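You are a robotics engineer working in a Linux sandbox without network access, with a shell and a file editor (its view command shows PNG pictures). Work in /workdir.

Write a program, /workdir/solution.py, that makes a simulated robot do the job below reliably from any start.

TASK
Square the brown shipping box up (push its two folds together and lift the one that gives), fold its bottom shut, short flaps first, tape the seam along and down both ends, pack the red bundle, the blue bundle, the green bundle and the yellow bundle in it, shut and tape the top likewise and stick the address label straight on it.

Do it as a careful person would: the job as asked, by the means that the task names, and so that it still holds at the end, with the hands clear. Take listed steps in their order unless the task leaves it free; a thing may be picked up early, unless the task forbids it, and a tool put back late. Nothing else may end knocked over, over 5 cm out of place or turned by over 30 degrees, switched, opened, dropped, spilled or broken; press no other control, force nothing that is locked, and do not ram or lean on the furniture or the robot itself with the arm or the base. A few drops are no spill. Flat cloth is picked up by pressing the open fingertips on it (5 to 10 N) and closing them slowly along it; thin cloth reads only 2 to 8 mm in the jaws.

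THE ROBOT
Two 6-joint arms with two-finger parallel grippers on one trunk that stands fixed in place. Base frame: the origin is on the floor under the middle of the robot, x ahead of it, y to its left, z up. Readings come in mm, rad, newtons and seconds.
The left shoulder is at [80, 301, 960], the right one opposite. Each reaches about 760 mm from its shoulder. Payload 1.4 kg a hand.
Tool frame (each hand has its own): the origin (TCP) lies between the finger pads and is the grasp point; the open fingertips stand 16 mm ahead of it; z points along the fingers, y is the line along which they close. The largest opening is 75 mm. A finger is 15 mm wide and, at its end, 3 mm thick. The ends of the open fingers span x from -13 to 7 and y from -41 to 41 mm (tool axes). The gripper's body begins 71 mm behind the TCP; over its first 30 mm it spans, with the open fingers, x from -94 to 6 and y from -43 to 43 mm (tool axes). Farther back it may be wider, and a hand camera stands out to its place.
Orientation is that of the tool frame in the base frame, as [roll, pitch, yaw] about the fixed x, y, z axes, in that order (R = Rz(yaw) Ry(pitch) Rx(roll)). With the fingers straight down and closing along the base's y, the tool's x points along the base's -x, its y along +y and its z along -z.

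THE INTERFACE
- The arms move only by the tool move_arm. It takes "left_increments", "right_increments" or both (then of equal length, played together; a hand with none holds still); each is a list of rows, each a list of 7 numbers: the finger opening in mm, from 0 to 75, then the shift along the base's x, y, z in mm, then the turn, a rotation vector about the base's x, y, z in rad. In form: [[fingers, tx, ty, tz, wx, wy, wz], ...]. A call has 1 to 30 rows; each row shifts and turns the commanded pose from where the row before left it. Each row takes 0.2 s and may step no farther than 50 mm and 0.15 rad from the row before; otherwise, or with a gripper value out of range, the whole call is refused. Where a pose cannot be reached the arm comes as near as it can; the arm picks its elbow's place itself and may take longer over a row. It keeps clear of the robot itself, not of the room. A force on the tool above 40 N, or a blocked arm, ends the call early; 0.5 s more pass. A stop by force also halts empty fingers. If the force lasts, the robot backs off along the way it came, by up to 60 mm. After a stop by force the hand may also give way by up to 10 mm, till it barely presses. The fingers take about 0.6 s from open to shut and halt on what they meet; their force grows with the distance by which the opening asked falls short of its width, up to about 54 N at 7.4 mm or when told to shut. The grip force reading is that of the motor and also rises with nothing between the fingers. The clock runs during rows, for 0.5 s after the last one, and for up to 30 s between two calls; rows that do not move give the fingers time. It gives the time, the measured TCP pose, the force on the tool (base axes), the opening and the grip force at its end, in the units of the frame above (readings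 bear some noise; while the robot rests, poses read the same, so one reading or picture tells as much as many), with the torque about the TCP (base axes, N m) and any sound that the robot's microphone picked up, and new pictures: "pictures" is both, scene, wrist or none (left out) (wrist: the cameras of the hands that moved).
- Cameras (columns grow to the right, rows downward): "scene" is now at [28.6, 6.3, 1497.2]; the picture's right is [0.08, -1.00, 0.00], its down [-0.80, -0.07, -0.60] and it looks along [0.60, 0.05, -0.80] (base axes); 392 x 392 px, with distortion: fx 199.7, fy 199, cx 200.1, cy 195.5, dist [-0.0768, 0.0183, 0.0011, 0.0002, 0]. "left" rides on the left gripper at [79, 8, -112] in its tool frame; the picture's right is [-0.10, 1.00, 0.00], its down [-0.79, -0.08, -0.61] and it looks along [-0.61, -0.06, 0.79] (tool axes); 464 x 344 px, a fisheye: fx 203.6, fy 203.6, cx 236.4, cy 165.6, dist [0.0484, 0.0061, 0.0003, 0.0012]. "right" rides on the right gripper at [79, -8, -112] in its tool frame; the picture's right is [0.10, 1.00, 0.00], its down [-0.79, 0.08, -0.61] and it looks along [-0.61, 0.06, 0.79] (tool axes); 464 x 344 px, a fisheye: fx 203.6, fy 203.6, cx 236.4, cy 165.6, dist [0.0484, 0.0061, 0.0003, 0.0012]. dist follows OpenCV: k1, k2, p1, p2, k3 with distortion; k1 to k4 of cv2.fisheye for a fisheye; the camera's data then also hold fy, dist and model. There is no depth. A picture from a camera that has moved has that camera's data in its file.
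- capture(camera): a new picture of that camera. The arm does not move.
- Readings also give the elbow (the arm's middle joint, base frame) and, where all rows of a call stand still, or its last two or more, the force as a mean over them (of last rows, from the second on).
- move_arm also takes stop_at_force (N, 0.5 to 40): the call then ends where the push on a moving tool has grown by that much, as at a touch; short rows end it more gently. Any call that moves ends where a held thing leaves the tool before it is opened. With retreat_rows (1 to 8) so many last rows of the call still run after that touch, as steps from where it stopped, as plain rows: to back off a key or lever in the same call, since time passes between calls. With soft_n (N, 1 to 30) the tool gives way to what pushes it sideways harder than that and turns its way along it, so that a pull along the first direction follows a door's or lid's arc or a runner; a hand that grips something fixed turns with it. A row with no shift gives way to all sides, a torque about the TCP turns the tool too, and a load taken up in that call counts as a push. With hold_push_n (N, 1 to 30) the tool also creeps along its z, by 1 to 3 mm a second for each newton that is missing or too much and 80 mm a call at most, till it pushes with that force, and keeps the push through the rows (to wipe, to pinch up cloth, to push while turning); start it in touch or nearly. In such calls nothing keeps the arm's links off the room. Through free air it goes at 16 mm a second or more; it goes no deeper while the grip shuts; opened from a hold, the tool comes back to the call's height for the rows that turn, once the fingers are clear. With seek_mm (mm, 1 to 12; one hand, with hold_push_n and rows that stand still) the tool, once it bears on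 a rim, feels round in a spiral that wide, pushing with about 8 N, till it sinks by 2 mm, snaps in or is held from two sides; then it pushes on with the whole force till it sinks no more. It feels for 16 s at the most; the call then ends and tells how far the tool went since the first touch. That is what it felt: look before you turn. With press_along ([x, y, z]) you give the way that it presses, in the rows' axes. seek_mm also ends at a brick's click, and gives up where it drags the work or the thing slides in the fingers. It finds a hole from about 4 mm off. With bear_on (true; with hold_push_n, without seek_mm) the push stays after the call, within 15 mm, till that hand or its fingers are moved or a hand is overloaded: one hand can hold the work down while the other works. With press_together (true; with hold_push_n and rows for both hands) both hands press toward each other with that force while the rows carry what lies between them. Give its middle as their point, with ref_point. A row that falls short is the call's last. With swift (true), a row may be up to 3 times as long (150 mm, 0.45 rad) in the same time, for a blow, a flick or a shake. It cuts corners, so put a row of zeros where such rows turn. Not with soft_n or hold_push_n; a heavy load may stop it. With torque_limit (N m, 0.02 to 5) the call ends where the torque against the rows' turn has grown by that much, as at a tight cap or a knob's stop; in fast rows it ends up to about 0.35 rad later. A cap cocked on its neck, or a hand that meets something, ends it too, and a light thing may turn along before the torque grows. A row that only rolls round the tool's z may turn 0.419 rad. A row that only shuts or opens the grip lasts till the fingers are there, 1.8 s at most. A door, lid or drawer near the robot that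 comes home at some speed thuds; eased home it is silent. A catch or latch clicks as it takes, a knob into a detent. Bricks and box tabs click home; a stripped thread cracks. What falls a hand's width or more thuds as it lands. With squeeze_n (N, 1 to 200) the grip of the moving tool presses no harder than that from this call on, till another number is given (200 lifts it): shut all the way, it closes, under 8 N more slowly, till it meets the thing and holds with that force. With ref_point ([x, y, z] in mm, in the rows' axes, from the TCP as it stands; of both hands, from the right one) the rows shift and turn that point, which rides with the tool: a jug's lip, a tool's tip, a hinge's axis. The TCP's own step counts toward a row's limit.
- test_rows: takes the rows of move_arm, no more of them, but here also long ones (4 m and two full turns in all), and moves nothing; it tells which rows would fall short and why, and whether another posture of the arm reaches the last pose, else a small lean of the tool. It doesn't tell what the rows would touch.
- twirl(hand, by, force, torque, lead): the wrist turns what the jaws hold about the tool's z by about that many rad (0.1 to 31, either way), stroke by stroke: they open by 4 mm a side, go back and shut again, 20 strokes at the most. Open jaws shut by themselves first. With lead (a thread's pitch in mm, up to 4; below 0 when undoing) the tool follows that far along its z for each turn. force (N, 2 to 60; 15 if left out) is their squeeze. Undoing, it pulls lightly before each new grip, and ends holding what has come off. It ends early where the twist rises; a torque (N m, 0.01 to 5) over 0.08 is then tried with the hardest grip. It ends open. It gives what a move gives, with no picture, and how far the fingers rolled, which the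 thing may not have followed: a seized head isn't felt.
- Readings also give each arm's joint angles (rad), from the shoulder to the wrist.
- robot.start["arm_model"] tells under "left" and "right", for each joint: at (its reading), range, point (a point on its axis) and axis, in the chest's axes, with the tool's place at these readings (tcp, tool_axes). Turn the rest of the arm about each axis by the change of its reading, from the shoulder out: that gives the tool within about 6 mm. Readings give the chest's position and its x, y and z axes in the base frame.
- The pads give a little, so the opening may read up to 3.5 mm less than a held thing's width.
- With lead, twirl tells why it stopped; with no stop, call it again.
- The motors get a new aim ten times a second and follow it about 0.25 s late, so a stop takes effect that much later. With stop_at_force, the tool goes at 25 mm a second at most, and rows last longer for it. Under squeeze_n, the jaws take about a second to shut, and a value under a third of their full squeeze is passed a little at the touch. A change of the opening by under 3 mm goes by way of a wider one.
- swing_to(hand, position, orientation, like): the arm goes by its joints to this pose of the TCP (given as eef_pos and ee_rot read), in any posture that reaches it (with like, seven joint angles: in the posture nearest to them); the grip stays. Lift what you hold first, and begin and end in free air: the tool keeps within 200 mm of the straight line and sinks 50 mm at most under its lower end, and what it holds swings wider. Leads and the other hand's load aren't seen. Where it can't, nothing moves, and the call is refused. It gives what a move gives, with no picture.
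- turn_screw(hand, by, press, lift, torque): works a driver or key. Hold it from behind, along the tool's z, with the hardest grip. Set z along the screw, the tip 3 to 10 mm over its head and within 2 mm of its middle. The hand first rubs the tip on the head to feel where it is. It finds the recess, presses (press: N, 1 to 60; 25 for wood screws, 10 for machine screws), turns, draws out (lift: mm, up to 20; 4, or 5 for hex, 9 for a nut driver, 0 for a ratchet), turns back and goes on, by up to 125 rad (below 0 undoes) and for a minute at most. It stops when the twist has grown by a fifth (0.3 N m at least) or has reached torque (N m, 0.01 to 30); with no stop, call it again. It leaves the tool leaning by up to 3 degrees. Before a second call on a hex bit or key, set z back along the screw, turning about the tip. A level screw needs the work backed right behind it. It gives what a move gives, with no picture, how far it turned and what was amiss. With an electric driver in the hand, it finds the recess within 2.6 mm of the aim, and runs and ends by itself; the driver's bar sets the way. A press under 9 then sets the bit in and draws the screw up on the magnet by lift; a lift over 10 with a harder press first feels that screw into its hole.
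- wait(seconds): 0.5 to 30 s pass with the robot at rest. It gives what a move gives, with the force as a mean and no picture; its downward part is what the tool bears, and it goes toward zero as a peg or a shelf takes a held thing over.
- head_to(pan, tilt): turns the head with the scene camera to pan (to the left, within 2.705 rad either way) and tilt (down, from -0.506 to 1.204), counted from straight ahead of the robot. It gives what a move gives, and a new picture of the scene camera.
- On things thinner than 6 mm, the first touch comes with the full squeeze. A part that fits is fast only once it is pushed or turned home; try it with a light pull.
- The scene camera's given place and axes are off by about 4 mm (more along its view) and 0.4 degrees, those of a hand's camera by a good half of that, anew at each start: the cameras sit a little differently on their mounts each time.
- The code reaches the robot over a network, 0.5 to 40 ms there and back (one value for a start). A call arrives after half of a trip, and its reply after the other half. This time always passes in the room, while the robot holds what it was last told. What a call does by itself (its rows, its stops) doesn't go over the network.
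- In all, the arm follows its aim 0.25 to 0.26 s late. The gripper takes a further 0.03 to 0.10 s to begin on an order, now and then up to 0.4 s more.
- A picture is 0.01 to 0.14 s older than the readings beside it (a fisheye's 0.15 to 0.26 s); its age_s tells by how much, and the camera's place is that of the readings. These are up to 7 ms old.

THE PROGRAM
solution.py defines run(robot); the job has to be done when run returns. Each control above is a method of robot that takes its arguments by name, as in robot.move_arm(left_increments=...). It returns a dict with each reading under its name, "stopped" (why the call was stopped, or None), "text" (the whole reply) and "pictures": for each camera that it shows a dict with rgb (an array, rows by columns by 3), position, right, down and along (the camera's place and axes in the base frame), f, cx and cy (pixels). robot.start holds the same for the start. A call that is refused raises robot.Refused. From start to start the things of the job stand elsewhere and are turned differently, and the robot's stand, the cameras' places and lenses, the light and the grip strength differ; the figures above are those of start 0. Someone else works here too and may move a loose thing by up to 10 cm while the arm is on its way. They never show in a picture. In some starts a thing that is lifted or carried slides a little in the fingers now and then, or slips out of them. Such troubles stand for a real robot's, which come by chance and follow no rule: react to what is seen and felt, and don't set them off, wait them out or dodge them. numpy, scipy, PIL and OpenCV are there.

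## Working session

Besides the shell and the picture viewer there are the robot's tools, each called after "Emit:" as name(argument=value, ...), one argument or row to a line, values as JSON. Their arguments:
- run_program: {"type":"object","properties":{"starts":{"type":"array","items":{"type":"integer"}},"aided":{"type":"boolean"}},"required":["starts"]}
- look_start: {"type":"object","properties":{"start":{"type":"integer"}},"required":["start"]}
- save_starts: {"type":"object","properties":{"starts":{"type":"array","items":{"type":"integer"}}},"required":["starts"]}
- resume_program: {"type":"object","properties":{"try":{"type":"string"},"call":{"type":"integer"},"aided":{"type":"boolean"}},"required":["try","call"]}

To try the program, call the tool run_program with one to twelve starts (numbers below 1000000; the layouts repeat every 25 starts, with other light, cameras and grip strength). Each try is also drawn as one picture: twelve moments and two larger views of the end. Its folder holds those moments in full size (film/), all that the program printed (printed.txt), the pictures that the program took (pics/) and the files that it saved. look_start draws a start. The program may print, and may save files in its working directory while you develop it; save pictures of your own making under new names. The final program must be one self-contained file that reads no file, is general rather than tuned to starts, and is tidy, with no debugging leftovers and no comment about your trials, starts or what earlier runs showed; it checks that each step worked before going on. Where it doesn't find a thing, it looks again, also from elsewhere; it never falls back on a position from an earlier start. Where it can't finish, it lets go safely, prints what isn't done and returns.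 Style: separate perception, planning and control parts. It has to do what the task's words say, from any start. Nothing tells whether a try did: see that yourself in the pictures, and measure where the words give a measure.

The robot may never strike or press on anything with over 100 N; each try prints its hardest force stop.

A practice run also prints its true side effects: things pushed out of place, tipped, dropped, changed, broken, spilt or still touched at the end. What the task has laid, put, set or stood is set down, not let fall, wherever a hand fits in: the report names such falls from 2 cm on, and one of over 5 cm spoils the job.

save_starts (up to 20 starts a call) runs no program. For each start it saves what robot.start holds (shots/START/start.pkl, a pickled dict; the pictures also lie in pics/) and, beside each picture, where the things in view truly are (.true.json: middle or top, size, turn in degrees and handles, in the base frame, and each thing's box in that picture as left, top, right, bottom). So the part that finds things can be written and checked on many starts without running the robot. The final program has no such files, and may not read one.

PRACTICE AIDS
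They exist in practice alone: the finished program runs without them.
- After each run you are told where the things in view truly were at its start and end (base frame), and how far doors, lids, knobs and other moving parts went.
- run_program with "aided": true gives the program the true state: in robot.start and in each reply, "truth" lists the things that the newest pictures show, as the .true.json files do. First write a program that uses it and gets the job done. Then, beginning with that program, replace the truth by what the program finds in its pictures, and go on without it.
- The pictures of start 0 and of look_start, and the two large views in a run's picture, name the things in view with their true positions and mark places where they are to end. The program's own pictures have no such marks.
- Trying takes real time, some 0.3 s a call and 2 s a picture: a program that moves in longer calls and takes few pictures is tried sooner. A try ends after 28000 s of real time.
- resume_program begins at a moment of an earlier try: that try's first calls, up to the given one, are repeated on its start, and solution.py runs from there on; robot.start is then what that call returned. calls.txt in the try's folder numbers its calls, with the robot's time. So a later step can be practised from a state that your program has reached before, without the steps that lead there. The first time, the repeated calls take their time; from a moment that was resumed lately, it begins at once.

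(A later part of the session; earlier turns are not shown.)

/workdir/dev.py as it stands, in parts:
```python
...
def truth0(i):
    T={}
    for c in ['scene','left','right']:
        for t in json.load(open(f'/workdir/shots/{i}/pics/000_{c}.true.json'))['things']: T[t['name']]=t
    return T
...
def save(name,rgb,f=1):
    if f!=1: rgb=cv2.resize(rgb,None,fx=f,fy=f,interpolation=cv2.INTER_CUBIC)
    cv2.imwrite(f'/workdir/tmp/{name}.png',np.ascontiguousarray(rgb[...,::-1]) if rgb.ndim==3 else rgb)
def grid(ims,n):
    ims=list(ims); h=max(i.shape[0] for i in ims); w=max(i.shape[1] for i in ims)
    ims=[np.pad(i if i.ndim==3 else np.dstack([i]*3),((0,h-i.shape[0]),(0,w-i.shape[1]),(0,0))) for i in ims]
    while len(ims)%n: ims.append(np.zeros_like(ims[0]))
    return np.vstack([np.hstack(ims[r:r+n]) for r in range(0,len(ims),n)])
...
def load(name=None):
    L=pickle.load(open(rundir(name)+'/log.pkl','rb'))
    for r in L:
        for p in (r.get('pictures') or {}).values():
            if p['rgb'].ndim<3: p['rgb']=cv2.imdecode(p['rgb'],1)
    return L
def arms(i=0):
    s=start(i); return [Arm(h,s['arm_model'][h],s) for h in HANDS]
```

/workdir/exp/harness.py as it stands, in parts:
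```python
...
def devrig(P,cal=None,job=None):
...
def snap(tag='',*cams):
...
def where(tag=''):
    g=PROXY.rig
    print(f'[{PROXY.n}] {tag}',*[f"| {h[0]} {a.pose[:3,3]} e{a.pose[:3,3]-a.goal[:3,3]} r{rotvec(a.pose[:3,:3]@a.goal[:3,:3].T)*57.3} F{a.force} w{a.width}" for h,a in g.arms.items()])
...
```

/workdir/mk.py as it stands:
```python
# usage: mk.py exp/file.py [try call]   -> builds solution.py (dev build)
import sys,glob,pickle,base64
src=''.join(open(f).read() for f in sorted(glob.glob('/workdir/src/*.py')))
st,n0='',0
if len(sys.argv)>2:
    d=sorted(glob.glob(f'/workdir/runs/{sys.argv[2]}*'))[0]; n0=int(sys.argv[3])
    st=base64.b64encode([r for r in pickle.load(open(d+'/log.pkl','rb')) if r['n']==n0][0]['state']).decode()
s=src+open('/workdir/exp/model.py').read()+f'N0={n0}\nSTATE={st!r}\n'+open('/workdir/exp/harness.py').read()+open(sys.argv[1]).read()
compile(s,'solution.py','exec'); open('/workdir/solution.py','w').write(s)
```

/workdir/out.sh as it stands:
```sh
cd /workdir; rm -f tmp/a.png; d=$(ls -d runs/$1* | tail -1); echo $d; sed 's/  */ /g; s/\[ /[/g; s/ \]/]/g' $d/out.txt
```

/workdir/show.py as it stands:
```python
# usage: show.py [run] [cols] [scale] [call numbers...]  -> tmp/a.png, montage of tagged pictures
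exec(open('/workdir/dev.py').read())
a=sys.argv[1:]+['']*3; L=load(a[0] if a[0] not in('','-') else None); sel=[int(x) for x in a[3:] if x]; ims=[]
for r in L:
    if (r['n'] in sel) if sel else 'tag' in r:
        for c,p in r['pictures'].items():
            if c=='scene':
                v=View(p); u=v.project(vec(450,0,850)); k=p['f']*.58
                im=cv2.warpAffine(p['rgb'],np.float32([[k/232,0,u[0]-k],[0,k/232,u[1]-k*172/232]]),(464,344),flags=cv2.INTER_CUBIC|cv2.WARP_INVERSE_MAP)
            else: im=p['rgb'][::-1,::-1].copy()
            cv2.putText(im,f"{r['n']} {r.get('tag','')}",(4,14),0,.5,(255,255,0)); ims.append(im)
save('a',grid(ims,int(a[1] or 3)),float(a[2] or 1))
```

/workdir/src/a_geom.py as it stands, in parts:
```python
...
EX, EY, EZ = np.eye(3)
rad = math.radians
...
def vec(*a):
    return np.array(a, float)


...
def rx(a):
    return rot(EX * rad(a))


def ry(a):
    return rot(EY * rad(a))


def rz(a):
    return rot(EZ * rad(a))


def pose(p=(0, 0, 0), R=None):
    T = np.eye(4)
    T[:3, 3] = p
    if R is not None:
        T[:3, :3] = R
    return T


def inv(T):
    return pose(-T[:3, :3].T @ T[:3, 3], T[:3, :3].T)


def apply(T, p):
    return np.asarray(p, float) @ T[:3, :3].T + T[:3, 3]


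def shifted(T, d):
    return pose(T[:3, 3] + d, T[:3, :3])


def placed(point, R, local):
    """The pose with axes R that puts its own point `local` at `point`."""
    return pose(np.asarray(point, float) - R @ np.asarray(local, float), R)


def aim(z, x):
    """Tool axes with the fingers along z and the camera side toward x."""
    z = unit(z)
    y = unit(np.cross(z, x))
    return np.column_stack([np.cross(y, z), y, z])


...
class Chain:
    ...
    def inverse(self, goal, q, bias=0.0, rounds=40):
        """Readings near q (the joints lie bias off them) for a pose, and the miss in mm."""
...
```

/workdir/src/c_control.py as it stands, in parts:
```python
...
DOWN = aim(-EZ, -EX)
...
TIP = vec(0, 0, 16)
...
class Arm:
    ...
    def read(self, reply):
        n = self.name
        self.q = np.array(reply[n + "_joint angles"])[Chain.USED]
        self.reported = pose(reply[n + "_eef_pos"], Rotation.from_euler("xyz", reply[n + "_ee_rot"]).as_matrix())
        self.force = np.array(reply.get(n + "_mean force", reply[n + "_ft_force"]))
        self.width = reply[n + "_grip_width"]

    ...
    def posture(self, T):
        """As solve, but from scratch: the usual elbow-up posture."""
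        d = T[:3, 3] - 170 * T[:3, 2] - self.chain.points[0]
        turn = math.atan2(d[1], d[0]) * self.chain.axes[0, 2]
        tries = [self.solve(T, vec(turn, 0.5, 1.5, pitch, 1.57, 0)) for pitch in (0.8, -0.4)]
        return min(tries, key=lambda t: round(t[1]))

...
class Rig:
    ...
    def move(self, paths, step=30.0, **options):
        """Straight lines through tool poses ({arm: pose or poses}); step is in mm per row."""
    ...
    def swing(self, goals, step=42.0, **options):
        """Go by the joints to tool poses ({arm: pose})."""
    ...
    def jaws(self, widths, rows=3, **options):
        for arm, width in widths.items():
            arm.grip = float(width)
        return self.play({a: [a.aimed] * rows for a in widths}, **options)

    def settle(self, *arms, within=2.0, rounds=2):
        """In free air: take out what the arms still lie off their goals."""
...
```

View /workdir/tmp/a.png

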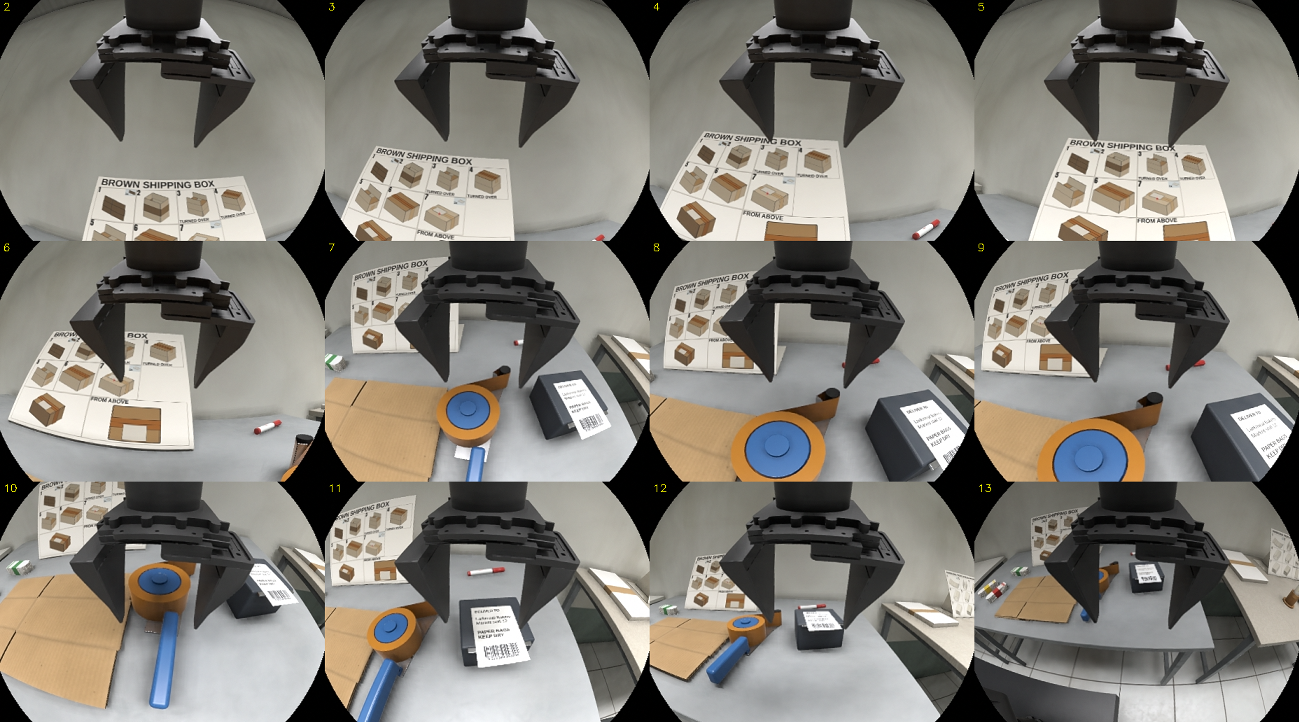

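```bash
cd /workdir && cat > tmp/t.py <<'E'
exec(open('/workdir/dev.py').read())
for i in range(15):
    T=truth0(i); t=T.get('blue tape gun'); print(i,{k:v for k,v in t.items() if k not in('name','box')})
E
python3 tmp/t.py; cat exp/e4.py | head -40
```

```text
0 {'centre': [536.0, -290.0, 769.0], 'size': [307.0, 125.0, 58.0], 'yaw': -5.0, 'tilt': 0, 'foot_top_z': [740.0, 798.0], 'handles': [[442.0, -299.0, 769.0]]}
1 {'centre': [565.0, -145.0, 769.0], 'size': [307.0, 125.0, 58.0], 'yaw': -6.0, 'tilt': 0, 'foot_top_z': [740.0, 798.0], 'handles': [[471.0, -152.0, 769.0]]}
2 {'centre': [436.0, -279.0, 769.0], 'size': [307.0, 125.0, 58.0], 'yaw': -1.0, 'tilt': 0, 'foot_top_z': [740.0, 798.0], 'handles': [[343.0, -296.0, 769.0]]}
3 {'centre': [524.0, -123.0, 769.0], 'size': [307.0, 125.0, 58.0], 'yaw': 8.0, 'tilt': 0, 'foot_top_z': [740.0, 798.0], 'handles': [[434.0, -153.0, 769.0]]}
4 {'centre': [571.0, -214.0, 769.0], 'size': [307.0, 125.0, 58.0], 'yaw': -1.0, 'tilt': 0, 'foot_top_z': [740.0, 798.0], 'handles': [[477.0, -230.0, 769.0]]}
5 {'centre': [421.0, -229.0, 769.0], 'size': [307.0, 125.0, 58.0], 'yaw': 7.0, 'tilt': 0, 'foot_top_z': [740.0, 798.0], 'handles': [[330.0, -258.0, 769.0]]}
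6 {'centre': [473.0, -326.0, 769.0], 'size': [307.0, 125.0, 58.0], 'yaw': 2.0, 'tilt': 0, 'foot_top_z': [740.0, 798.0], 'handles': [[381.0, -347.0, 769.0]]}
7 {'centre': [402.0, -191.0, 769.0], 'size': [307.0, 125.0, 58.0], 'yaw': -9.0, 'tilt': 0, 'foot_top_z': [740.0, 798.0], 'handles': [[307.0, -194.0, 769.0]]}
8 {'centre': [500.0, -320.0, 769.0], 'size': [307.0, 125.0, 58.0], 'yaw': 4.0, 'tilt': 0, 'foot_top_z': [740.0, 798.0], 'handles': [[408.0, -343.0, 769.0]]}
9 {'centre': [578.0, -251.0, 769.0], 'size': [307.0, 125.0, 58.0], 'yaw': 12.0, 'tilt': 0, 'foot_top_z': [740.0, 798.0], 'handles': [[490.0, -288.0, 769.0]]}
10 {'centre': [538.0, -222.0, 769.0], 'size': [307.0, 125.0, 58.0], 'yaw': -1.0, 'tilt': 0, 'foot_top_z': [740.0, 798.0], 'handles': [[444.0, -238.0, 769.0]]}
11 {'centre': [474.0, -376.0, 769.0], 'size': [307.0, 125.0, 58.0], 'yaw': 2.0, 'tilt': 0, 'foot_top_z': [740.0, 798.0], 'handles': [[381.0, -397.0, 769.0]]}
def at(point,R,tool): return pose(vec(*point)-R@vec(*tool),R)
def main(P):
    g=devrig(P,6); L,R=g.left,g.right
    X=450
    RL=rx(-40)@DOWN
    def right(al,inward=4):
        t=np.interp(al,[2,20,70,125],[14,14,45,45]); d=np.interp(al,[2,30,90],[9,12,18]); r=170
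        return at((X,-60-r*math.cos(rad(al))+inward,744+r*math.sin(rad(al))),rx(t)@DOWN,(0,-37.5,16-d))
    L.grip=0
    g.swing({L:at((X,195,800),RL,(0,0,16)),R:shifted(right(2,-10),(0,0,60))})
    g.move({L:at((X,192,748),RL,(0,0,16)),R:shifted(right(2,-10),(0,0,8))},15,rest=1); g.settle(L,R)
    g.move({L:at((X,190,739),RL,(0,0,16)),R:right(2,-10)},10); where(); snap('down','scene','left','right')
    g.move({L:at((X,182,739),RL,(0,0,16)),R:right(2,8)},5); where()
    a0=2
    for a1 in (20,50,90,120):
        g.move({R:[right(a,8) for a in np.linspace(a0,a1,8)[1:]]},15); a0=a1; where(); snap(str(a1),'scene','right')
    g.move({R:[shifted(right(a,0),(0,-(120-a)*.5,0)) for a in np.linspace(120,60,8)[1:]]},20); snap('back','scene','right')
    g.move({R:shifted(R.goal,(0,-60,60)),L:shifted(L.goal,(0,60,150))}); snap('free','scene','right')
    for t in (3,10,30):
        P.wait(seconds=t); snap('wait','right')Traceback (most recent call last):
  File "/workdir/tmp/t.py", line 3, in <module>
    T=truth0(i); t=T.get('blue tape gun'); print(i,{k:v for k,v in t.items() if k not in('name','box')})
                                                                   ^^^^^^^
AttributeError: 'NoneType' object has no attribute 'items'
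```

```bash
cd /workdir && cat > exp/e9.py <<'E'
def gunpose(P):
    t=P.truth['blue tape gun']; print('   gun',{k:t[k] for k in('centre','yaw','tilt','handles','foot_top_z')})
def main(P):
    g=devrig(P,2); L,R=g.left,g.right
    G=pose((343,-296,769),rz(-1)); ga=50
    hold=pose((30,0,0),aim((math.cos(rad(ga)),0,-math.sin(rad(ga))),-EX))
    T=G@hold; R.grip=55
    g.swing({R:T@pose((0,0,-70)),L:pose((380,130,880),rz(-60)@ry(-30)@DOWN)}); g.settle(R)
    g.move({R:T},12,rest=2); g.settle(R); where(); snap('at','right')
    g.jaws({R:0},rows=5); where(); snap('grip','right'); gunpose(P)
    g.move({R:shifted(T,(0,0,80))},10,rest=3); where(); print(g.reply['right_wrist_torque']); snap('up','right','scene'); gunpose(P)
    g.move({R:shifted(T,(0,0,70))},10,rest=3); where(); print(g.reply['right_wrist_torque'])
    R.load=(apply(inv(hold),(110,10,0)),4.0)
    head=vec(228,-15,0)
    def put(p,Rg): return placed(p,Rg,head)@hold
    g.move({R:put((520,-100,900),rz(30))}); where(); snap('a','right','scene'); gunpose(P)
    for tag,p,Rg,TL in [('top',(430,40,850),rz(50),pose((430,48,885),rz(-40)@DOWN)),
                        ('front',(430,40,880),rz(50),pose((450,70,900),rz(-90)@ry(-40)@DOWN)),
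                        ('side',(430,40,880),rz(30),pose((420,80,900),rz(-60)@ry(-40)@DOWN)),
                        ('under',(430,40,880),rz(30)@rx(70),pose((420,90,900),rz(-60)@ry(-40)@DOWN)),
                        ('roll',(430,40,880),rz(30)@rx(-90),pose((420,90,900),rz(-60)@ry(-40)@DOWN))]:
        g.move({L:TL@pose((0,0,-50))}); g.move({R:put(p,Rg)}); g.move({L:TL},rest=2); where(); snap(tag,'left'); gunpose(P)
E
python3 mk.py exp/e9.py && python3 dry.py 2
```

```text
Traceback (most recent call last):
  File "/workdir/solution.py", line 463, in run
    try: main(P)
         ~~~~^^^
  File "/workdir/solution.py", line 491, in main
    g.move({L:TL@pose((0,0,-50))}); g.move({R:put(p,Rg)}); g.move({L:TL},rest=2); where(); snap(tag,'left'); gunpose(P)
    ~~~~~~^^^^^^^^^^^^^^^^^^^^^^^^
  File "/workdir/solution.py", line 359, in move
    raise Trouble(f"the {arm.name} arm can't reach {leg[1][:3, 3].round()}")
<run_path>.Trouble: the left arm can't reach [430.  48. 935.]
END call 12 real 0 cpu 1
```

```bash
cd /workdir && cat > tmp/t.py <<'E'
exec(open('/workdir/dev.py').read())
L,R=arms(0)
for z in (750,800,850,900,950,1000,1050,1100,1150):
    out=[]
    for p in (-20,0,15,30,45,60,90):
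        ok=[r for r in range(60,800,20) if L.posture(pose((60+r,300,z),ry(-p)@DOWN))[1]<2]
        out.append(f'{p}:{ok[0]}-{ok[-1]}' if ok else f'{p}:-')
    print(z,' '.join(f'{o:12}' for o in out))
E
python3 tmp/t.py
```

```text
750 -20:60-400   0:60-480     15:120-540   30:200-600   45:260-660   60:340-700   90:600-740  
800 -20:60-380   0:60-480     15:60-540    30:160-600   45:240-660   60:300-720   90:580-760  
850 -20:60-360   0:60-460     15:60-520    30:80-600    45:140-660   60:280-700   90:540-760  
900 -20:60-320   0:60-440     15:60-520    30:80-580    45:120-640   60:180-700   90:480-760  
950 -20:60-260   0:60-400     15:60-480    30:80-560    45:140-620   60:160-700   90:340-760  
1000 -20:-        0:100-340    15:60-460    30:100-540   45:140-600   60:160-680   90:240-760  
1050 -20:-        0:-          15:120-400   30:100-500   45:140-580   60:160-640   90:220-740  
1100 -20:-        0:-          15:-         30:120-460   45:140-540   60:160-620   90:180-740  
1150 -20:-        0:-          15:-         30:220-360   45:140-480   60:160-580   90:180-700  
```

```bash
cd /workdir && sed -i 's/pose((430,48,885),rz(-40)@DOWN)/pose((425,50,885),rz(-40)@ry(-15)@DOWN)/' exp/e9.py && python3 mk.py exp/e9.py && python3 dry.py 2
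```

```text
Traceback (most recent call last):
  File "/workdir/solution.py", line 463, in run
    try: main(P)
         ~~~~^^^
  File "/workdir/solution.py", line 491, in main
    g.move({L:TL@pose((0,0,-50))}); g.move({R:put(p,Rg)}); g.move({L:TL},rest=2); where(); snap(tag,'left'); gunpose(P)
                                    ~~~~~~^^^^^^^^^^^^^^^
  File "/workdir/solution.py", line 359, in move
    raise Trouble(f"the {arm.name} arm can't reach {leg[1][:3, 3].round()}")
<run_path>.Trouble: the right arm can't reach [259. -59. 865.]
END call 29 real 0 cpu 1
```

```bash
cd /workdir && sed -i 's/rz(30)@rx(-90)/rz(50)@rx(-70)/' exp/e9.py && python3 mk.py exp/e9.py && python3 dry.py 2
```

```text
dry ok END call 32 real 0 cpu 1
```

Emit:
run_program(
  starts=[2],
  aided=true,
)

```text
start 2: the program ran to its end; ended at 42 s after 36 calls; force stops 0; side effects: ct gun is still touched; picture: runs/013_start2/film.png
truly, at the start (base frame, mm): red bundle middle [523.0, 386.0, 757.0], turned -17.0 degrees; brown shipping box inside top [391.0, 93.0, 828.0], turned -97.0 degrees; blue bundle middle [322.0, 364.0, 757.0], turned 124.0 degrees; green bundle middle [534.0, 267.0, 757.0], turned 179.0 degrees; yellow bundle middle [424.0, 489.0, 757.0], turned 170.0 degrees; address label middle [500.0, -427.0, 815.0], turned -103.0 degrees; blue tape gun middle [436.0, -279.0, 769.0], turned -1.0 degrees; label feeder middle [525.0, -433.0, 777.0], turned -103.0 degrees; brown shipping box right bottom flap middle [322.0, -106.0, 745.0], turned to -0.0 degrees (shut 90.0, open 0.0); brown shipping box right wall middle [411.0, -116.0, 745.0], turned to 2.0 degrees (shut 90.0, open 0.0); brown shipping box back bottom flap middle [322.0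, -70.0, 752.0], turned to 0.0 degrees (shut 90.0, open 0.0); brown shipping box back wall middle [416.0, -81.0, 752.0], turned to 178.0 degrees (shut 90.0, open 0.0); brown shipping box back top flap middle [509.0, -92.0, 752.0], turned to 0.0 degrees (shut 90.0, open 0.0)
truly, at the end (base frame, mm): red bundle middle [523.0, 386.0, 757.0], turned -17.0 degrees; brown shipping box inside top [391.0, 93.0, 828.0], turned -97.0 degrees; blue bundle middle [322.0, 364.0, 757.0], turned 124.0 degrees; green bundle middle [534.0, 267.0, 757.0], turned 179.0 degrees; yellow bundle middle [424.0, 489.0, 757.0], turned 170.0 degrees; address label middle [500.0, -427.0, 815.0], turned -103.0 degrees; blue tape gun middle [333.0, -66.0, 849.0], turned 49.0 degrees; brown shipping box right bottom flap middle [322.0, -106.0, 745.0], turned to -0.0 degrees (shut 90.0, open 0.0); brown shipping box back bottom flap middle [322.0, -70.0, 752.0], turned to 0.0 degrees (shut 90.0, open 0.0); brown shipping box left wall middle [439.0, 123.0, 749.0], turned to 2.0 degrees (shut 90.0, open 0.0); brown shipping box left bottom flap middle [350.0, 133.0, 749.0], turned to 0.0 degrees (shut 90.0, open 0.0); brown shipping box right wall middle [411.0, -116.0, 745.0], turned to 2.0 degrees (shut 90.0, open 0.0); brown shipping box front bottom flap middle [342.0, 98.0, 742.0], turned to 0.0 degrees (shut 90.0, open 0.0); brown shipping box back wall middle [416.0, -81.0, 752.0], turned to 178.0 degrees (shut 90.0, open 0.0); brown shipping box left top flap middle [528.0, 112.0, 749.0], turned to 0.0 degrees (shut 90.0, open 0.0); brown shipping box front top flap middle [528.0, 77.0, 742.0], turned to 0.0 degrees (shut 90.0, open 0.0)
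truly, parts that move: brown shipping box right bottom flap turns from 90 (shut) to 0 (open) degrees: -0 at the start, -0 to -0 on the way, -0 at the end; brown shipping box right wall turns from 90 (shut) to 0 (open) degrees: 2 at the start, 2 to 2 on the way, 2 at the end; brown shipping box back bottom flap turns from 90 (shut) to 0 (open) degrees: 0 at the start, 0 to 0 on the way, 0 at the end; brown shipping box back wall turns from 90 (shut) to 0 (open) degrees: 178 at the start, 178 to 178 on the way, 178 at the end; brown shipping box back top flap turns from 90 (shut) to 0 (open) degrees: 0 at the start, 0 to 0 on the way, 0 at the end; brown shipping box left bottom flap turns from 90 (shut) to 0 (open) degrees: 0 at the start, 0 to 0 on the way, 0 at the end; brown shipping box front bottom flap turns from 90 (shut) to 0 (open) degrees: 0 at the start, 0 to 0 on the way, 0 at the end; brown shipping box left wall turns from 90 (shut) to 0 (open) degrees: 2 at the start, 2 to 2 on the way, 2 at the end
```

```bash
cd /workdir && sh out.sh && python3 show.py - 3 0.9
```

```text
runs/013_start2
[6] | l [379.5 126.4 880.4] e[-0.6 -3.6 0.4] r[-0. 0.1 -0.6] F[0.1 0.1 2.1] w75.2 | r [376. -296.4 767.7] e[3. 0.1 -1.2] r[0.2 -0.4 -0.1] F[1.3 0.9 -1.] w55.3
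[7] t=8.6 at: kw=178 fbf=0 lbf=0 ltf=0 lw=2 rbf=-0 rtf=-0 rw=2
[8] | l [379.5 126.4 880.4] e[-0.6 -3.6 0.4] r[-0. 0.1 -0.6] F[0.2 0. 1.5] w75.2 | r [376.4 -296.9 768.3] e[3.4 -0.3 -0.6] r[0. -0.5 -0.1] F[0.3 0.4 -0.3] w21.7
[9] t=10.5 grip: kw=178 fbf=0 lbf=0 ltf=0 lw=2 rbf=-0 rtf=-0 rw=2
 gun {'centre': [436.0, -279.0, 769.0], 'yaw': -1.0, 'tilt': 0, 'handles': [[343.0, -295.0, 769.0]], 'foot_top_z': [740.0, 798.0]}
[10] | l [379.1 126.5 880.1] e[-0.9 -3.5 0.1] r[-0. 0.2 -0.5] F[0.2 -0.1 1.6] w75.2 | r [344.3 -297. 831.1] e[-28.6 -0.4 -17.9] r[-0.5 6.3 0.4] F[-0.6 -0.2 -7.] w21.7
[-0.05, 0.28, 0.03]
[12] t=13.5 up: kbf=0 kw=178 fbf=0 lbf=0 ltf=0 lw=2 rbf=-0 rw=2
 gun {'centre': [402.0, -280.0, 822.0], 'yaw': -1.0, 'tilt': 7, 'handles': [[310.0, -296.0, 834.0]], 'foot_top_z': [774.0, 871.0]}
[13] | l [378.9 126.6 879.4] e[-1.1 -3.4 -0.6] r[-0. 0.3 -0.5] F[0.5 0.3 1.4] w75.2 | r [342.3 -297.8 820.8] e[-30.6 -1.3 -18.2] r[-0.5 6.7 0.4] F[0. 0.1 -1.5] w21.7
[-0.05, 0.4, 0.03]
[14] | l [378.9 126.6 879.4] e[-1.1 -3.4 -0.6] r[-0. 0.3 -0.5] F[0.1 0.4 0.9] w75.2 | r [338.8 -191.6 895.9] e[-2.2 -5.5 -4.1] r[-0.6 -0.4 -0.3] F[1.2 0.2 -6.4] w21.7
[16] t=16.7 a: kbf=0 kw=178 fbf=0 lbf=0 ltf=0 lw=2 rbf=-0 rtf=-0 rw=2
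 gun {'centre': [382.0, -146.0, 896.0], 'yaw': 30.0, 'tilt': 1, 'handles': [[310.0, -208.0, 897.0]], 'foot_top_z': [865.0, 927.0]}
[19] | l [423.6 49.3 885.2] e[-1.4 -0.7 0.3] r[0.1 -0.3 -0.4] F[0.9 0. 1.3] w75.2 | r [283.8 -110. 845.3] e[-7.5 -8. -4.6] r[-1.7 0.7 0.4] F[0.5 -0.8 -2.] w21.7
[20] t=20.7 top: kbf=0 kw=178 box[435.0, 88.0, 742.0] yaw-97.0 tilt0 fbf=0 ftf=0 lbf=0 lw=2 rbf=-0 rw=2
 gun {'centre': [309.0, -53.0, 843.0], 'yaw': 50.0, 'tilt': 3, 'handles': [[263.0, -136.0, 847.0]], 'foot_top_z': [806.0, 880.0]}
[23] | l [449.6 69.7 896.] e[-0.3 -0.3 -3.9] r[0.1 0. -0.2] F[0.7 0.1 1.1] w75.2 | r [290.3 -105.3 881.4] e[-0.9 -3.3 1.4] r[-0.7 -0.8 0.7] F[0.6 -0.1 -5.3] w21.7
[24] t=25.4 front: kbf=0 kw=178 fbf=0 ftf=0 lbf=0 ltf=0 lw=2 rbf=-0 rw=2
 gun {'centre': [315.0, -48.0, 880.0], 'yaw': 51.0, 'tilt': 2, 'handles': [[270.0, -132.0, 882.0]], 'foot_top_z': [846.0, 913.0]}
[27] | l [420.2 80.7 899.3] e[0.2 0.7 -0.7] r[0.7 0.4 -0.] F[-2.8 1.9 -0.7] w75.2 | r [248.3 -50.8 882.9] e[-2.7 -4.8 2.9] r[-1.4 -0.7 0.5] F[-1. -2.8 -4.6] w21.7
[28] t=29.4 side: kbf=0 kw=178 fbf=0 ftf=0 lbf=0 ltf=0 lw=2 rbf=-0 rw=2
 gun {'centre': [291.0, -6.0, 880.0], 'yaw': 31.0, 'tilt': 3, 'handles': [[220.0, -69.0, 882.0]], 'foot_top_z': [846.0, 914.0]}
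[31] | l [417.5 89.2 897.6] e[-2.5 -0.8 -2.4] r[0.3 0.3 0.2] F[-1.4 1.3 0.] w75.2 | r [253.1 -57.5 889.9] e[-2.9 -3. -4.2] r[-1.1 0.8 -0.9] F[0.4 -0.1 -1.1] w21.7
[32] t=34.5 under: kbf=0 kw=178 fbf=0 ftf=0 lbf=0 ltf=0 lw=2 rbf=-0 rw=2
 gun {'centre': [301.0, -24.0, 904.0], 'yaw': 31.0, 'tilt': 69, 'handles': [[223.0, -77.0, 889.0]], 'foot_top_z': [833.0, 975.0]}
[35] | l [414.8 92.1 897.8] e[-5.2 2.1 -2.2] r[0.6 0.9 -0.1] F[-2.8 1.3 -0.4] w75.2 | r [298.7 -115.4 868.6] e[-0.1 -7.1 2.7] r[-2.1 -0.1 -0.2] F[-0.4 0.6 -1.1] w21.7
[36] t=41.6 roll: kbf=0 kw=178 fbf=0 ftf=0 lbf=0 ltf=0 lw=2 rbf=-0 rw=2
 gun {'centre': [333.0, -66.0, 849.0], 'yaw': 49.0, 'tilt': 72, 'handles': [[275.0, -140.0, 868.0]], 'foot_top_z': [778.0, 921.0]}
END call 36 real 43 cpu 1
```

View /workdir/tmp/a.png

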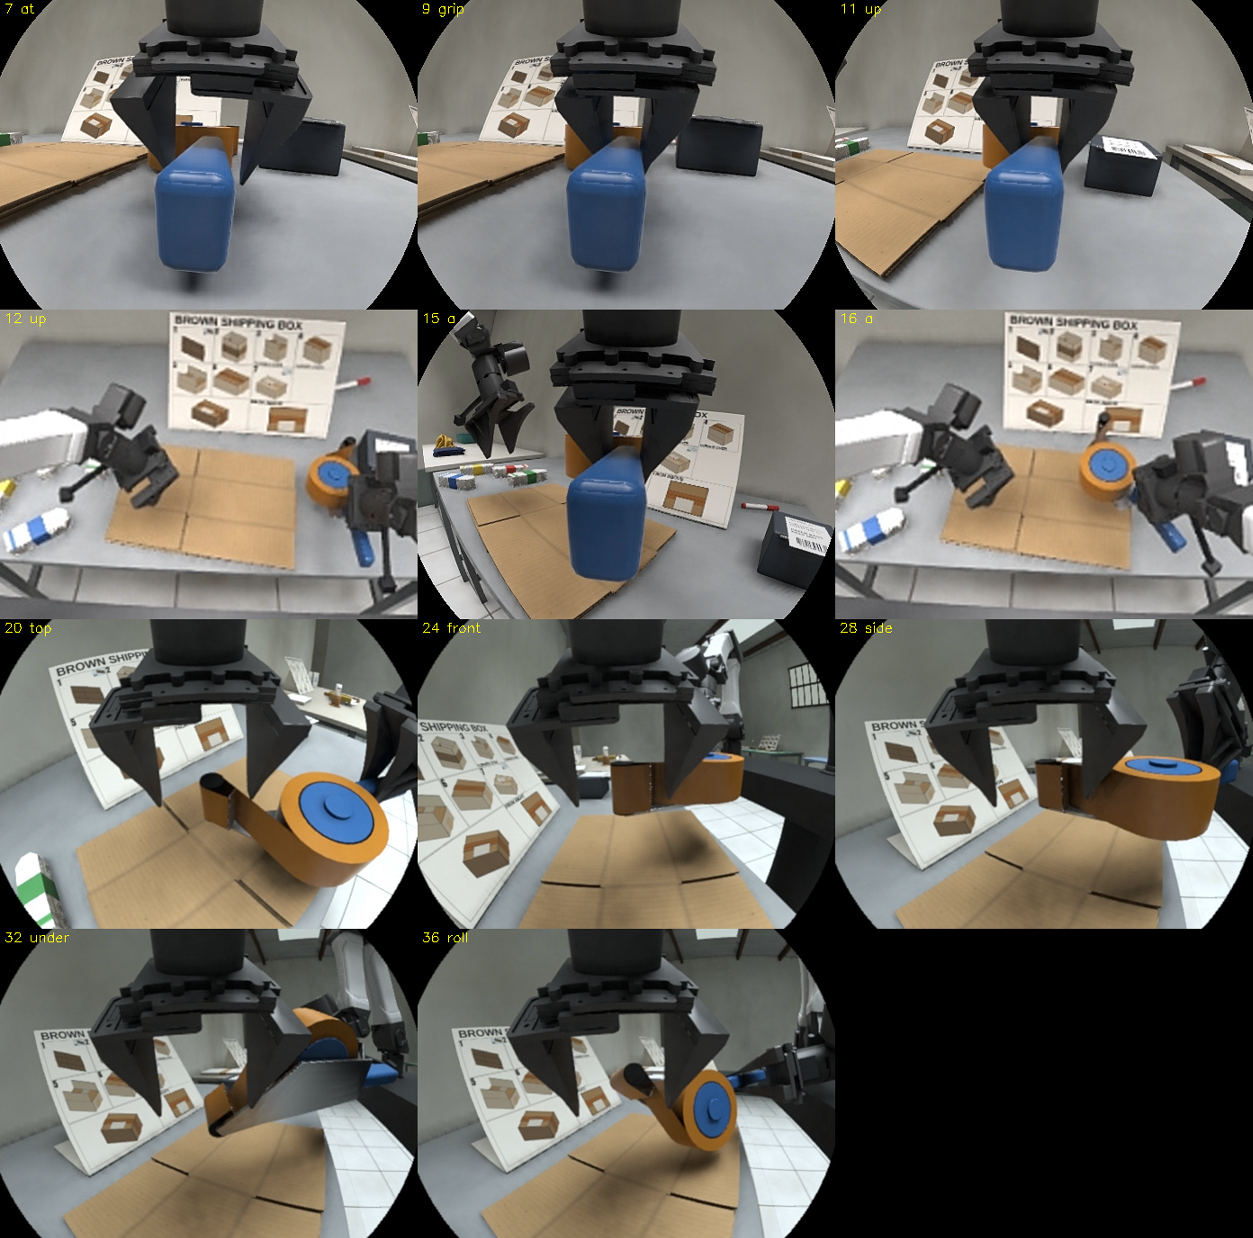

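```bash
cd /workdir && cat > tmp/t.py <<'E'
exec(open('/workdir/dev.py').read())
L={r['n']:r for r in load('013')}; ims=[]
for n,(x,y) in {20:(205,150),24:(190,130),28:(205,130),32:(215,130),36:(200,135)}.items():
    im=L[n]['pictures']['left']['rgb'][::-1,::-1]
    ims.append(cv2.resize(im[y:y+110,x:x+100],None,fx=4,fy=4,interpolation=cv2.INTER_CUBIC))
im=L[32]['pictures']['left']['rgb'][::-1,::-1]; ims.append(cv2.resize(im[50:270,225:425],None,fx=2,fy=2,interpolation=cv2.INTER_CUBIC))
save('a',(255*(grid(ims,3)/255.)**.7).astype(np.uint8))
E
python3 tmp/t.py
```

```text
(no output)
```

View /workdir/tmp/a.png

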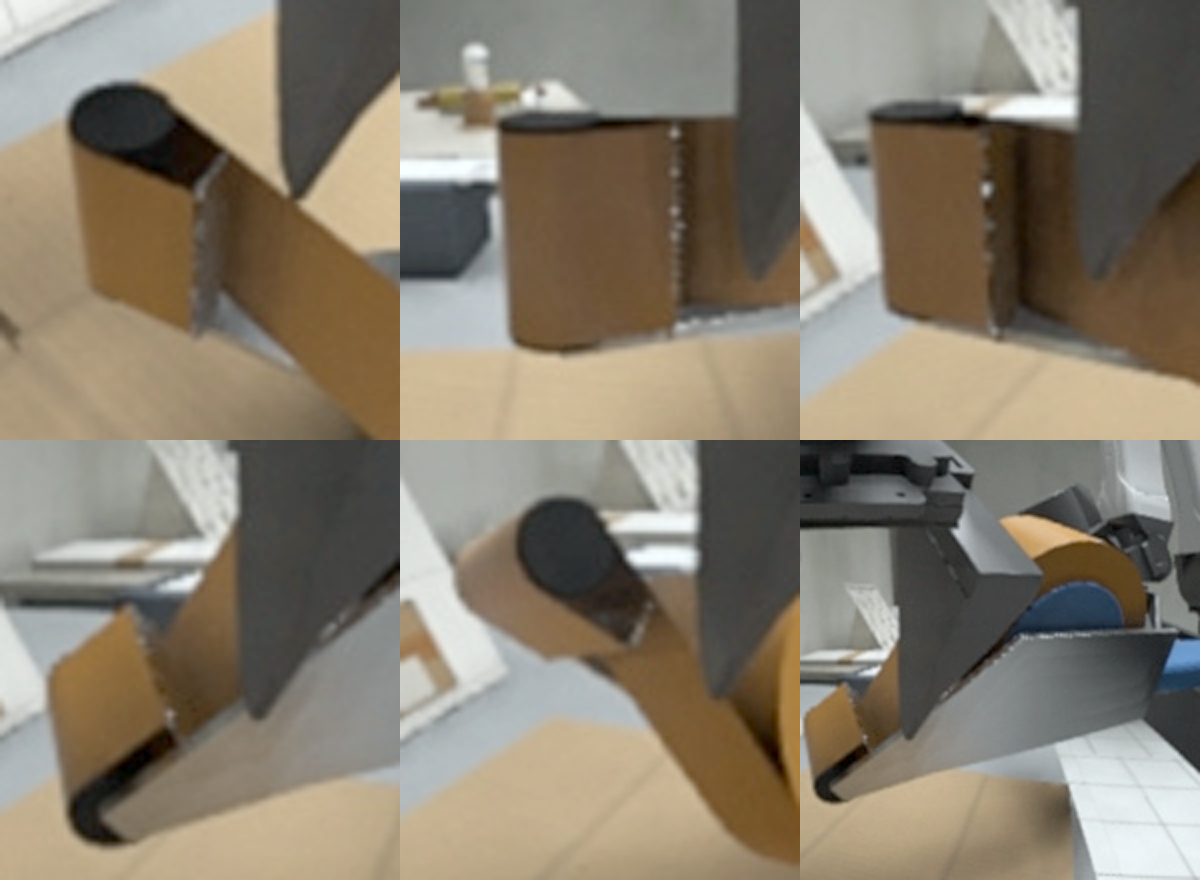

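```bash
cd /workdir
cat > tmp/t.py <<'E'
exec(open('/workdir/dev.py').read())
L,R=arms(0)
ROL=vec(235,-30,0)
def gun(c,s,a,h,th):
    u=-s*math.cos(rad(th))-EZ*math.sin(rad(th)); v=-s*math.sin(rad(th))+EZ*math.cos(rad(th))
    return placed(c+s*a+EZ*h,np.column_stack([u,v,np.cross(u,v)]),ROL)
def best(arm,T):
    d=T[:3,3]-170*T[:3,2]-arm.chain.points[0]; t=math.atan2(d[1],d[0])*arm.chain.axes[0,2]
    o=[]
    for r in (0,1.6,-1.6):
        q,m=arm.chain.inverse(T,vec(t,.5,1.5,.5,1.57,r),rounds=25); o.append(m)
        if m<2: break
    return min(o)
for top in (849,931):
  for rev,ga in ((0,35),(0,50),(1,50),(1,70),(1,90)):
    z=vec(math.cos(rad(ga)),0,-math.sin(rad(ga))); hold=pose((30,0,0),aim(z,EX if rev else -EX))
    for cy in (100,-50,-200):
        ok=[]
        for sd in range(-180,180,15):
            s=rz(sd)@EX; c=vec(460,cy,top)
            if all(best(R,gun(c,s,*p)@hold)<2 for p in [(-136,-45,85),(-136,0,60),(-124,12,50),(136,-65,58),(124,12,40)]): ok.append(sd)
        print(top,'rev' if rev else 'nat',ga,cy,ok)
E
time python3 tmp/t.py
```

```text
849 nat 35 100 []
849 nat 35 -50 []
849 nat 35 -200 []
849 nat 50 100 []
849 nat 50 -50 []
849 nat 50 -200 [165]
849 rev 50 100 [150]
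849 rev 50 -50 [135, 150]
849 rev 50 -200 [105, 120, 135, 150]
849 rev 70 100 [135, 150, 165]
849 rev 70 -50 [105, 120, 135, 150, 165]
849 rev 70 -200 [90, 105, 120, 135, 150, 165]
849 rev 90 100 [-180, 120, 135, 150, 165]
849 rev 90 -50 [-180, 90, 105, 120, 135, 150, 165]
849 rev 90 -200 [60, 75, 90, 105, 120, 135]
931 nat 35 100 []
931 nat 35 -50 []
931 nat 35 -200 []
931 nat 50 100 []
931 nat 50 -50 []
931 nat 50 -200 []
931 rev 50 100 []
931 rev 50 -50 [135]
931 rev 50 -200 [120, 135]
931 rev 70 100 [135, 150]
931 rev 70 -50 [120, 135, 150, 165]
931 rev 70 -200 [90, 105, 120, 135, 150]
931 rev 90 100 [135, 150, 165]
931 rev 90 -50 [-180, 105, 120, 135, 150, 165]
931 rev 90 -200 [75, 90, 105, 120, 135, 150, 165]
real	0m9.712s
user	0m9.601s
sys	0m0.084s
```

```bash
cd /workdir
cat > exp/e10.py <<'E'
ROL=vec(235,-30,0)
def gun(c,s,a,h,th):
    u=-s*math.cos(rad(th))-EZ*math.sin(rad(th)); v=-s*math.sin(rad(th))+EZ*math.cos(rad(th))
    return placed(c+s*a+EZ*h,np.column_stack([u,v,np.cross(u,v)]),ROL)
def main(P):
    g=devrig(P,2); L,R=g.left,g.right; ga=50
    hold=pose((30,0,0),aim((math.cos(rad(ga)),0,-math.sin(rad(ga))),-EX))
    R.push_point=apply(inv(hold),ROL)
    c=vec(500,-120,754); s=rz(-175)@EX
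    def at(a,h,th=35): return gun(c,s,a,h+12,th)@hold
    def info(tag):
        print('   roller',apply(R.pose,R.push_point),'goal',apply(R.goal,R.push_point),'F',R.force,g.reply['right_wrist_torque'],'L',L.force); snap(tag,'left','scene')
        print('  ',[k for k in P.truth if 'tape' in k])
    TL=placed((420,-10,770),rz(-90)@ry(-35)@DOWN,TIP)
    g.move({L:TL,R:at(0,60)}); L.push=vec(0,0,-8); g.move({L:shifted(TL,(0,0,-16))},8,rest=2); g.settle(R); info('above')
    g.move({R:at(0,0)},8,rest=2); R.push=vec(0,0,-4); g.jaws({R:0}); info('press')
    g.move({R:at(40,0)},8); info('40')
    g.move({R:at(80,0)},8); info('80'); R.push=vec(0,0,0)
    g.move({R:at(130,40)},8); info('lift')
    g.move({R:at(95,30)},8); info('back')
    g.move({R:at(60,60)},8); info('peel')
E
python3 mk.py exp/e10.py 013 16 && python3 dry.py 013 16
```

```text
dry ok END call 41 real 0 cpu 1
```

Emit:
resume_program(
  try="runs/013_start2",
  call=16,
  aided=true,
)

```text
start 2: the program ran to its end; ended at 37 s after 25 calls; force stops 0; side effects: ct back is still touched; ct gun is still touched; picture: runs/014_start2/film.png
truly, at the start (base frame, mm): red bundle middle [523.0, 386.0, 757.0], turned -17.0 degrees; brown shipping box inside top [391.0, 93.0, 828.0], turned -97.0 degrees; blue bundle middle [322.0, 364.0, 757.0], turned 124.0 degrees; green bundle middle [534.0, 267.0, 757.0], turned 179.0 degrees; yellow bundle middle [424.0, 489.0, 757.0], turned 170.0 degrees; address label middle [500.0, -427.0, 815.0], turned -103.0 degrees; blue tape gun middle [436.0, -279.0, 769.0], turned -1.0 degrees; label feeder middle [525.0, -433.0, 777.0], turned -103.0 degrees; brown shipping box right bottom flap middle [322.0, -106.0, 745.0], turned to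 -0.0 degrees (shut 90.0, open 0.0); brown shipping box right wall middle [411.0, -116.0, 745.0], turned to 2.0 degrees (shut 90.0, open 0.0); brown shipping box back bottom flap middle [322.0, -70.0, 752.0], turned to 0.0 degrees (shut 90.0, open 0.0); brown shipping box back wall middle [416.0, -81.0, 752.0], turned to 178.0 degrees (shut 90.0, open 0.0); brown shipping box back top flap middle [509.0, -92.0, 752.0], turned to 0.0 degrees (shut 90.0, open 0.0)
truly, at the end (base frame, mm): red bundle middle [523.0, 386.0, 757.0], turned -17.0 degrees; brown shipping box inside top [392.0, 92.0, 828.0], turned -97.0 degrees; blue bundle middle [322.0, 364.0, 757.0], turned 124.0 degrees; green bundle middle [534.0, 267.0, 757.0], turned 179.0 degrees; yellow bundle middle [424.0, 489.0, 757.0], turned 170.0 degrees; address label middle [500.0, -427.0, 815.0], turned -103.0 degrees; blue tape gun middle [348.0, -134.0, 950.0], turned 7.0 degrees; brown shipping box back wall middle [416.0, -82.0, 751.0], turned to 178.0 degrees (shut 90.0, open 0.0); brown shipping box back bottom flap middle [323.0, -71.0, 752.0], turned to 0.0 degrees (shut 90.0, open 0.0); brown shipping box left wall middle [440.0, 121.0, 749.0], turned to 2.0 degrees (shut 90.0, open 0.0); brown shipping box front bottom flap middle [343.0, 97.0, 742.0], turned to 0.0 degrees (shut 90.0, open 0.0); brown shipping box back top flap middle [510.0, -93.0, 751.0], turned to 0.4 degrees (shut 90.0, open 0.0); brown shipping box front top flap middle [529.0, 76.0, 742.0], turned to 0.1 degrees (shut 90.0, open 0.0); brown shipping box left bottom flap middle [351.0, 132.0, 749.0], turned to 0.0 degrees (shut 90.0, open 0.0); brown shipping box left top flap middle [529.0, 111.0, 749.0], turned to 0.0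 degrees (shut 90.0, open 0.0); leaflet middle [718.0, -102.0, 873.0], turned -92.0 degrees
truly, parts that move: brown shipping box right bottom flap turns from 90 (shut) to 0 (open) degrees: -0 at the start, -0 to -0 on the way, -0 at the end; brown shipping box right wall turns from 90 (shut) to 0 (open) degrees: 2 at the start, 2 to 2 on the way, 2 at the end; brown shipping box back bottom flap turns from 90 (shut) to 0 (open) degrees: 0 at the start, 0 to 0 on the way, 0 at the end; brown shipping box back wall turns from 90 (shut) to 0 (open) degrees: 178 at the start, 178 to 178 on the way, 178 at the end; brown shipping box back top flap turns from 90 (shut) to 0 (open) degrees: 0 at the start, 0 to 0.4 on the way, 0.4 at the end; brown shipping box left bottom flap turns from 90 (shut) to 0 (open) degrees: 0 at the start, 0 to 0 on the way, 0 at the end; brown shipping box front bottom flap turns from 90 (shut) to 0 (open) degrees: 0 at the start, 0 to 0 on the way, 0 at the end; brown shipping box left wall turns from 90 (shut) to 0 (open) degrees: 2 at the start, 2 to 2 on the way, 2 at the end
```

```bash
cd /workdir && sh out.sh && python3 show.py - 4 0.7
```

```text
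runs/014_start2
 roller [499.4 -121.7 824.1] goal [499.9 -120. 825.9] F [-0.7 -1.2 -1.3] [-0.06, 0.37, -0.01] L [-1.4 2.8 17.1]
[22] t=23.3 above: kbf=0 ktf=0 kw=178 fbf=0 ftf=0 lbf=0 lw=2 rbf=-0 rw=2
 ['blue tape gun']
 roller [496.3 -118.4 762.3] goal [499.8 -120. 766.] F [0.1 -1.1 1.1] [-0.06, -0.11, 0.01] L [-1.5 2.6 14.7]
[26] t=27.1 press: kbf=0 ktf=0 kw=178 fbf=0 ftf=0 lbf=0 lw=2 rbf=-0 rw=2
 ['blue tape gun']
 roller [456.7 -122.4 763.3] goal [460.2 -123.5 766.1] F [2.6 0.2 -3.2] [-0.03, -0.03, 0.01] L [-0.9 2.7 15.4]
[29] t=28.7 40: kbf=0 ktf=0 kw=178 fbf=0 ftf=0 lbf=0 lw=2 rbf=-0 rw=2
 ['blue tape gun']
 roller [420.3 -129.3 763.5] goal [420.4 -126.9 766.] F [3. 0.1 -2.5] [-0.01, -0.14, -0.08] L [-0.9 2.1 14.5]
[32] t=30.5 80: kbf=0 ktf=0 kw=178 fbf=0 ftf=0 lbf=0 lw=2 rbf=-0 rw=2
 ['blue tape gun']
 roller [376.2 -128. 813.9] goal [370.5 -131.3 806.1] F [0.4 1.8 -4.9] [-0.05, 0.34, -0.04] L [-0.6 2.4 14.2]
[35] t=32.9 lift: kbf=0 ktf=0 kw=178 fbf=0 ftf=0 lbf=0 lw=2 rbf=-0 rw=2
 ['blue tape gun']
 roller [404.5 -125.6 796.] goal [405.3 -128.3 795.9] F [-3.3 0. -2.4] [0.02, 0.4, 0.05] L [-1.5 3. 14.3]
[38] t=34.7 back: kbf=0 ktf=0 kw=178 fbf=0 ftf=0 lbf=0 lw=2 rbf=-0 rw=2
 ['blue tape gun']
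 roller [442.7 -122.2 832.5] goal [440.1 -125.2 826.] F [-3.1 -0.2 -3.7] [-0.02, 0.25, 0.07] L [-1.3 2.3 13.3]
[41] t=36.5 peel: kbf=0 ktf=0 kw=178 fbf=0 ftf=0 lbf=0 lw=2 rbf=-0 rw=2
 ['blue tape gun']
END call 41 real 29 cpu 1
```

View /workdir/tmp/a.png

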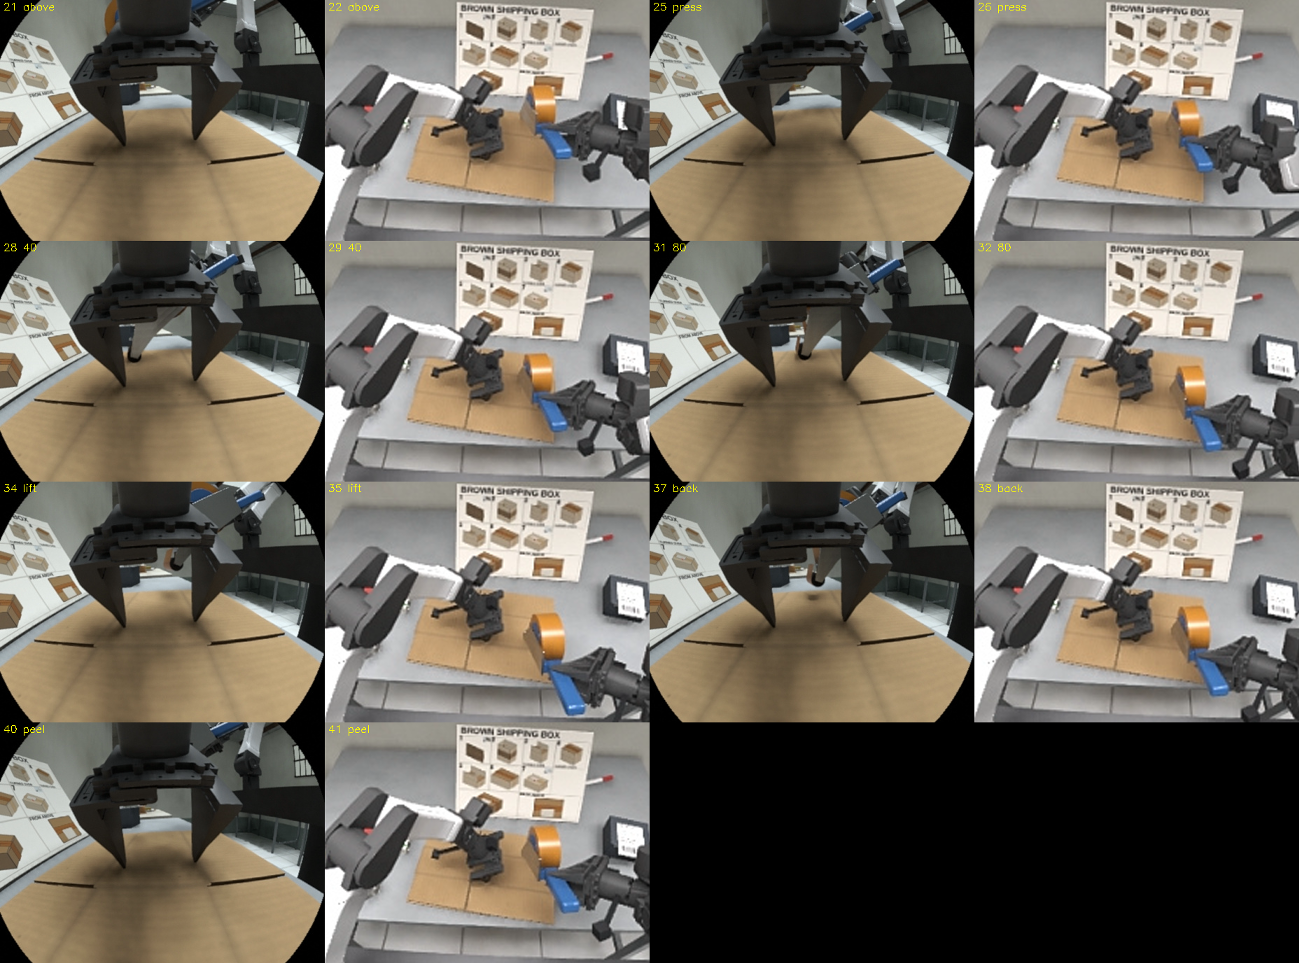

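```bash
cd /workdir && python3 - <<'E'
s=open('exp/e10.py').read()
s=s[:s.index("    TL=placed")]+'''    for F in (9,16):
        g.move({R:at(30,0)},10,rest=2); R.push=vec(0,0,-F); g.jaws({R:0},rows=9); print(R.force)
        g.move({R:at(80,0)},6); info('80'); R.push=vec(0,0,0); g.jaws({R:0},rows=5)
        g.move({R:at(120,25)},8); info('lift')
'''
s=s.replace("snap(tag,'left','scene')","snap(tag,'left')")
open('exp/e10b.py','w').write(s)
E
python3 mk.py exp/e10b.py 014 22 && python3 dry.py 014 22
```

```text
dry ok END call 36 real 0 cpu 1
```

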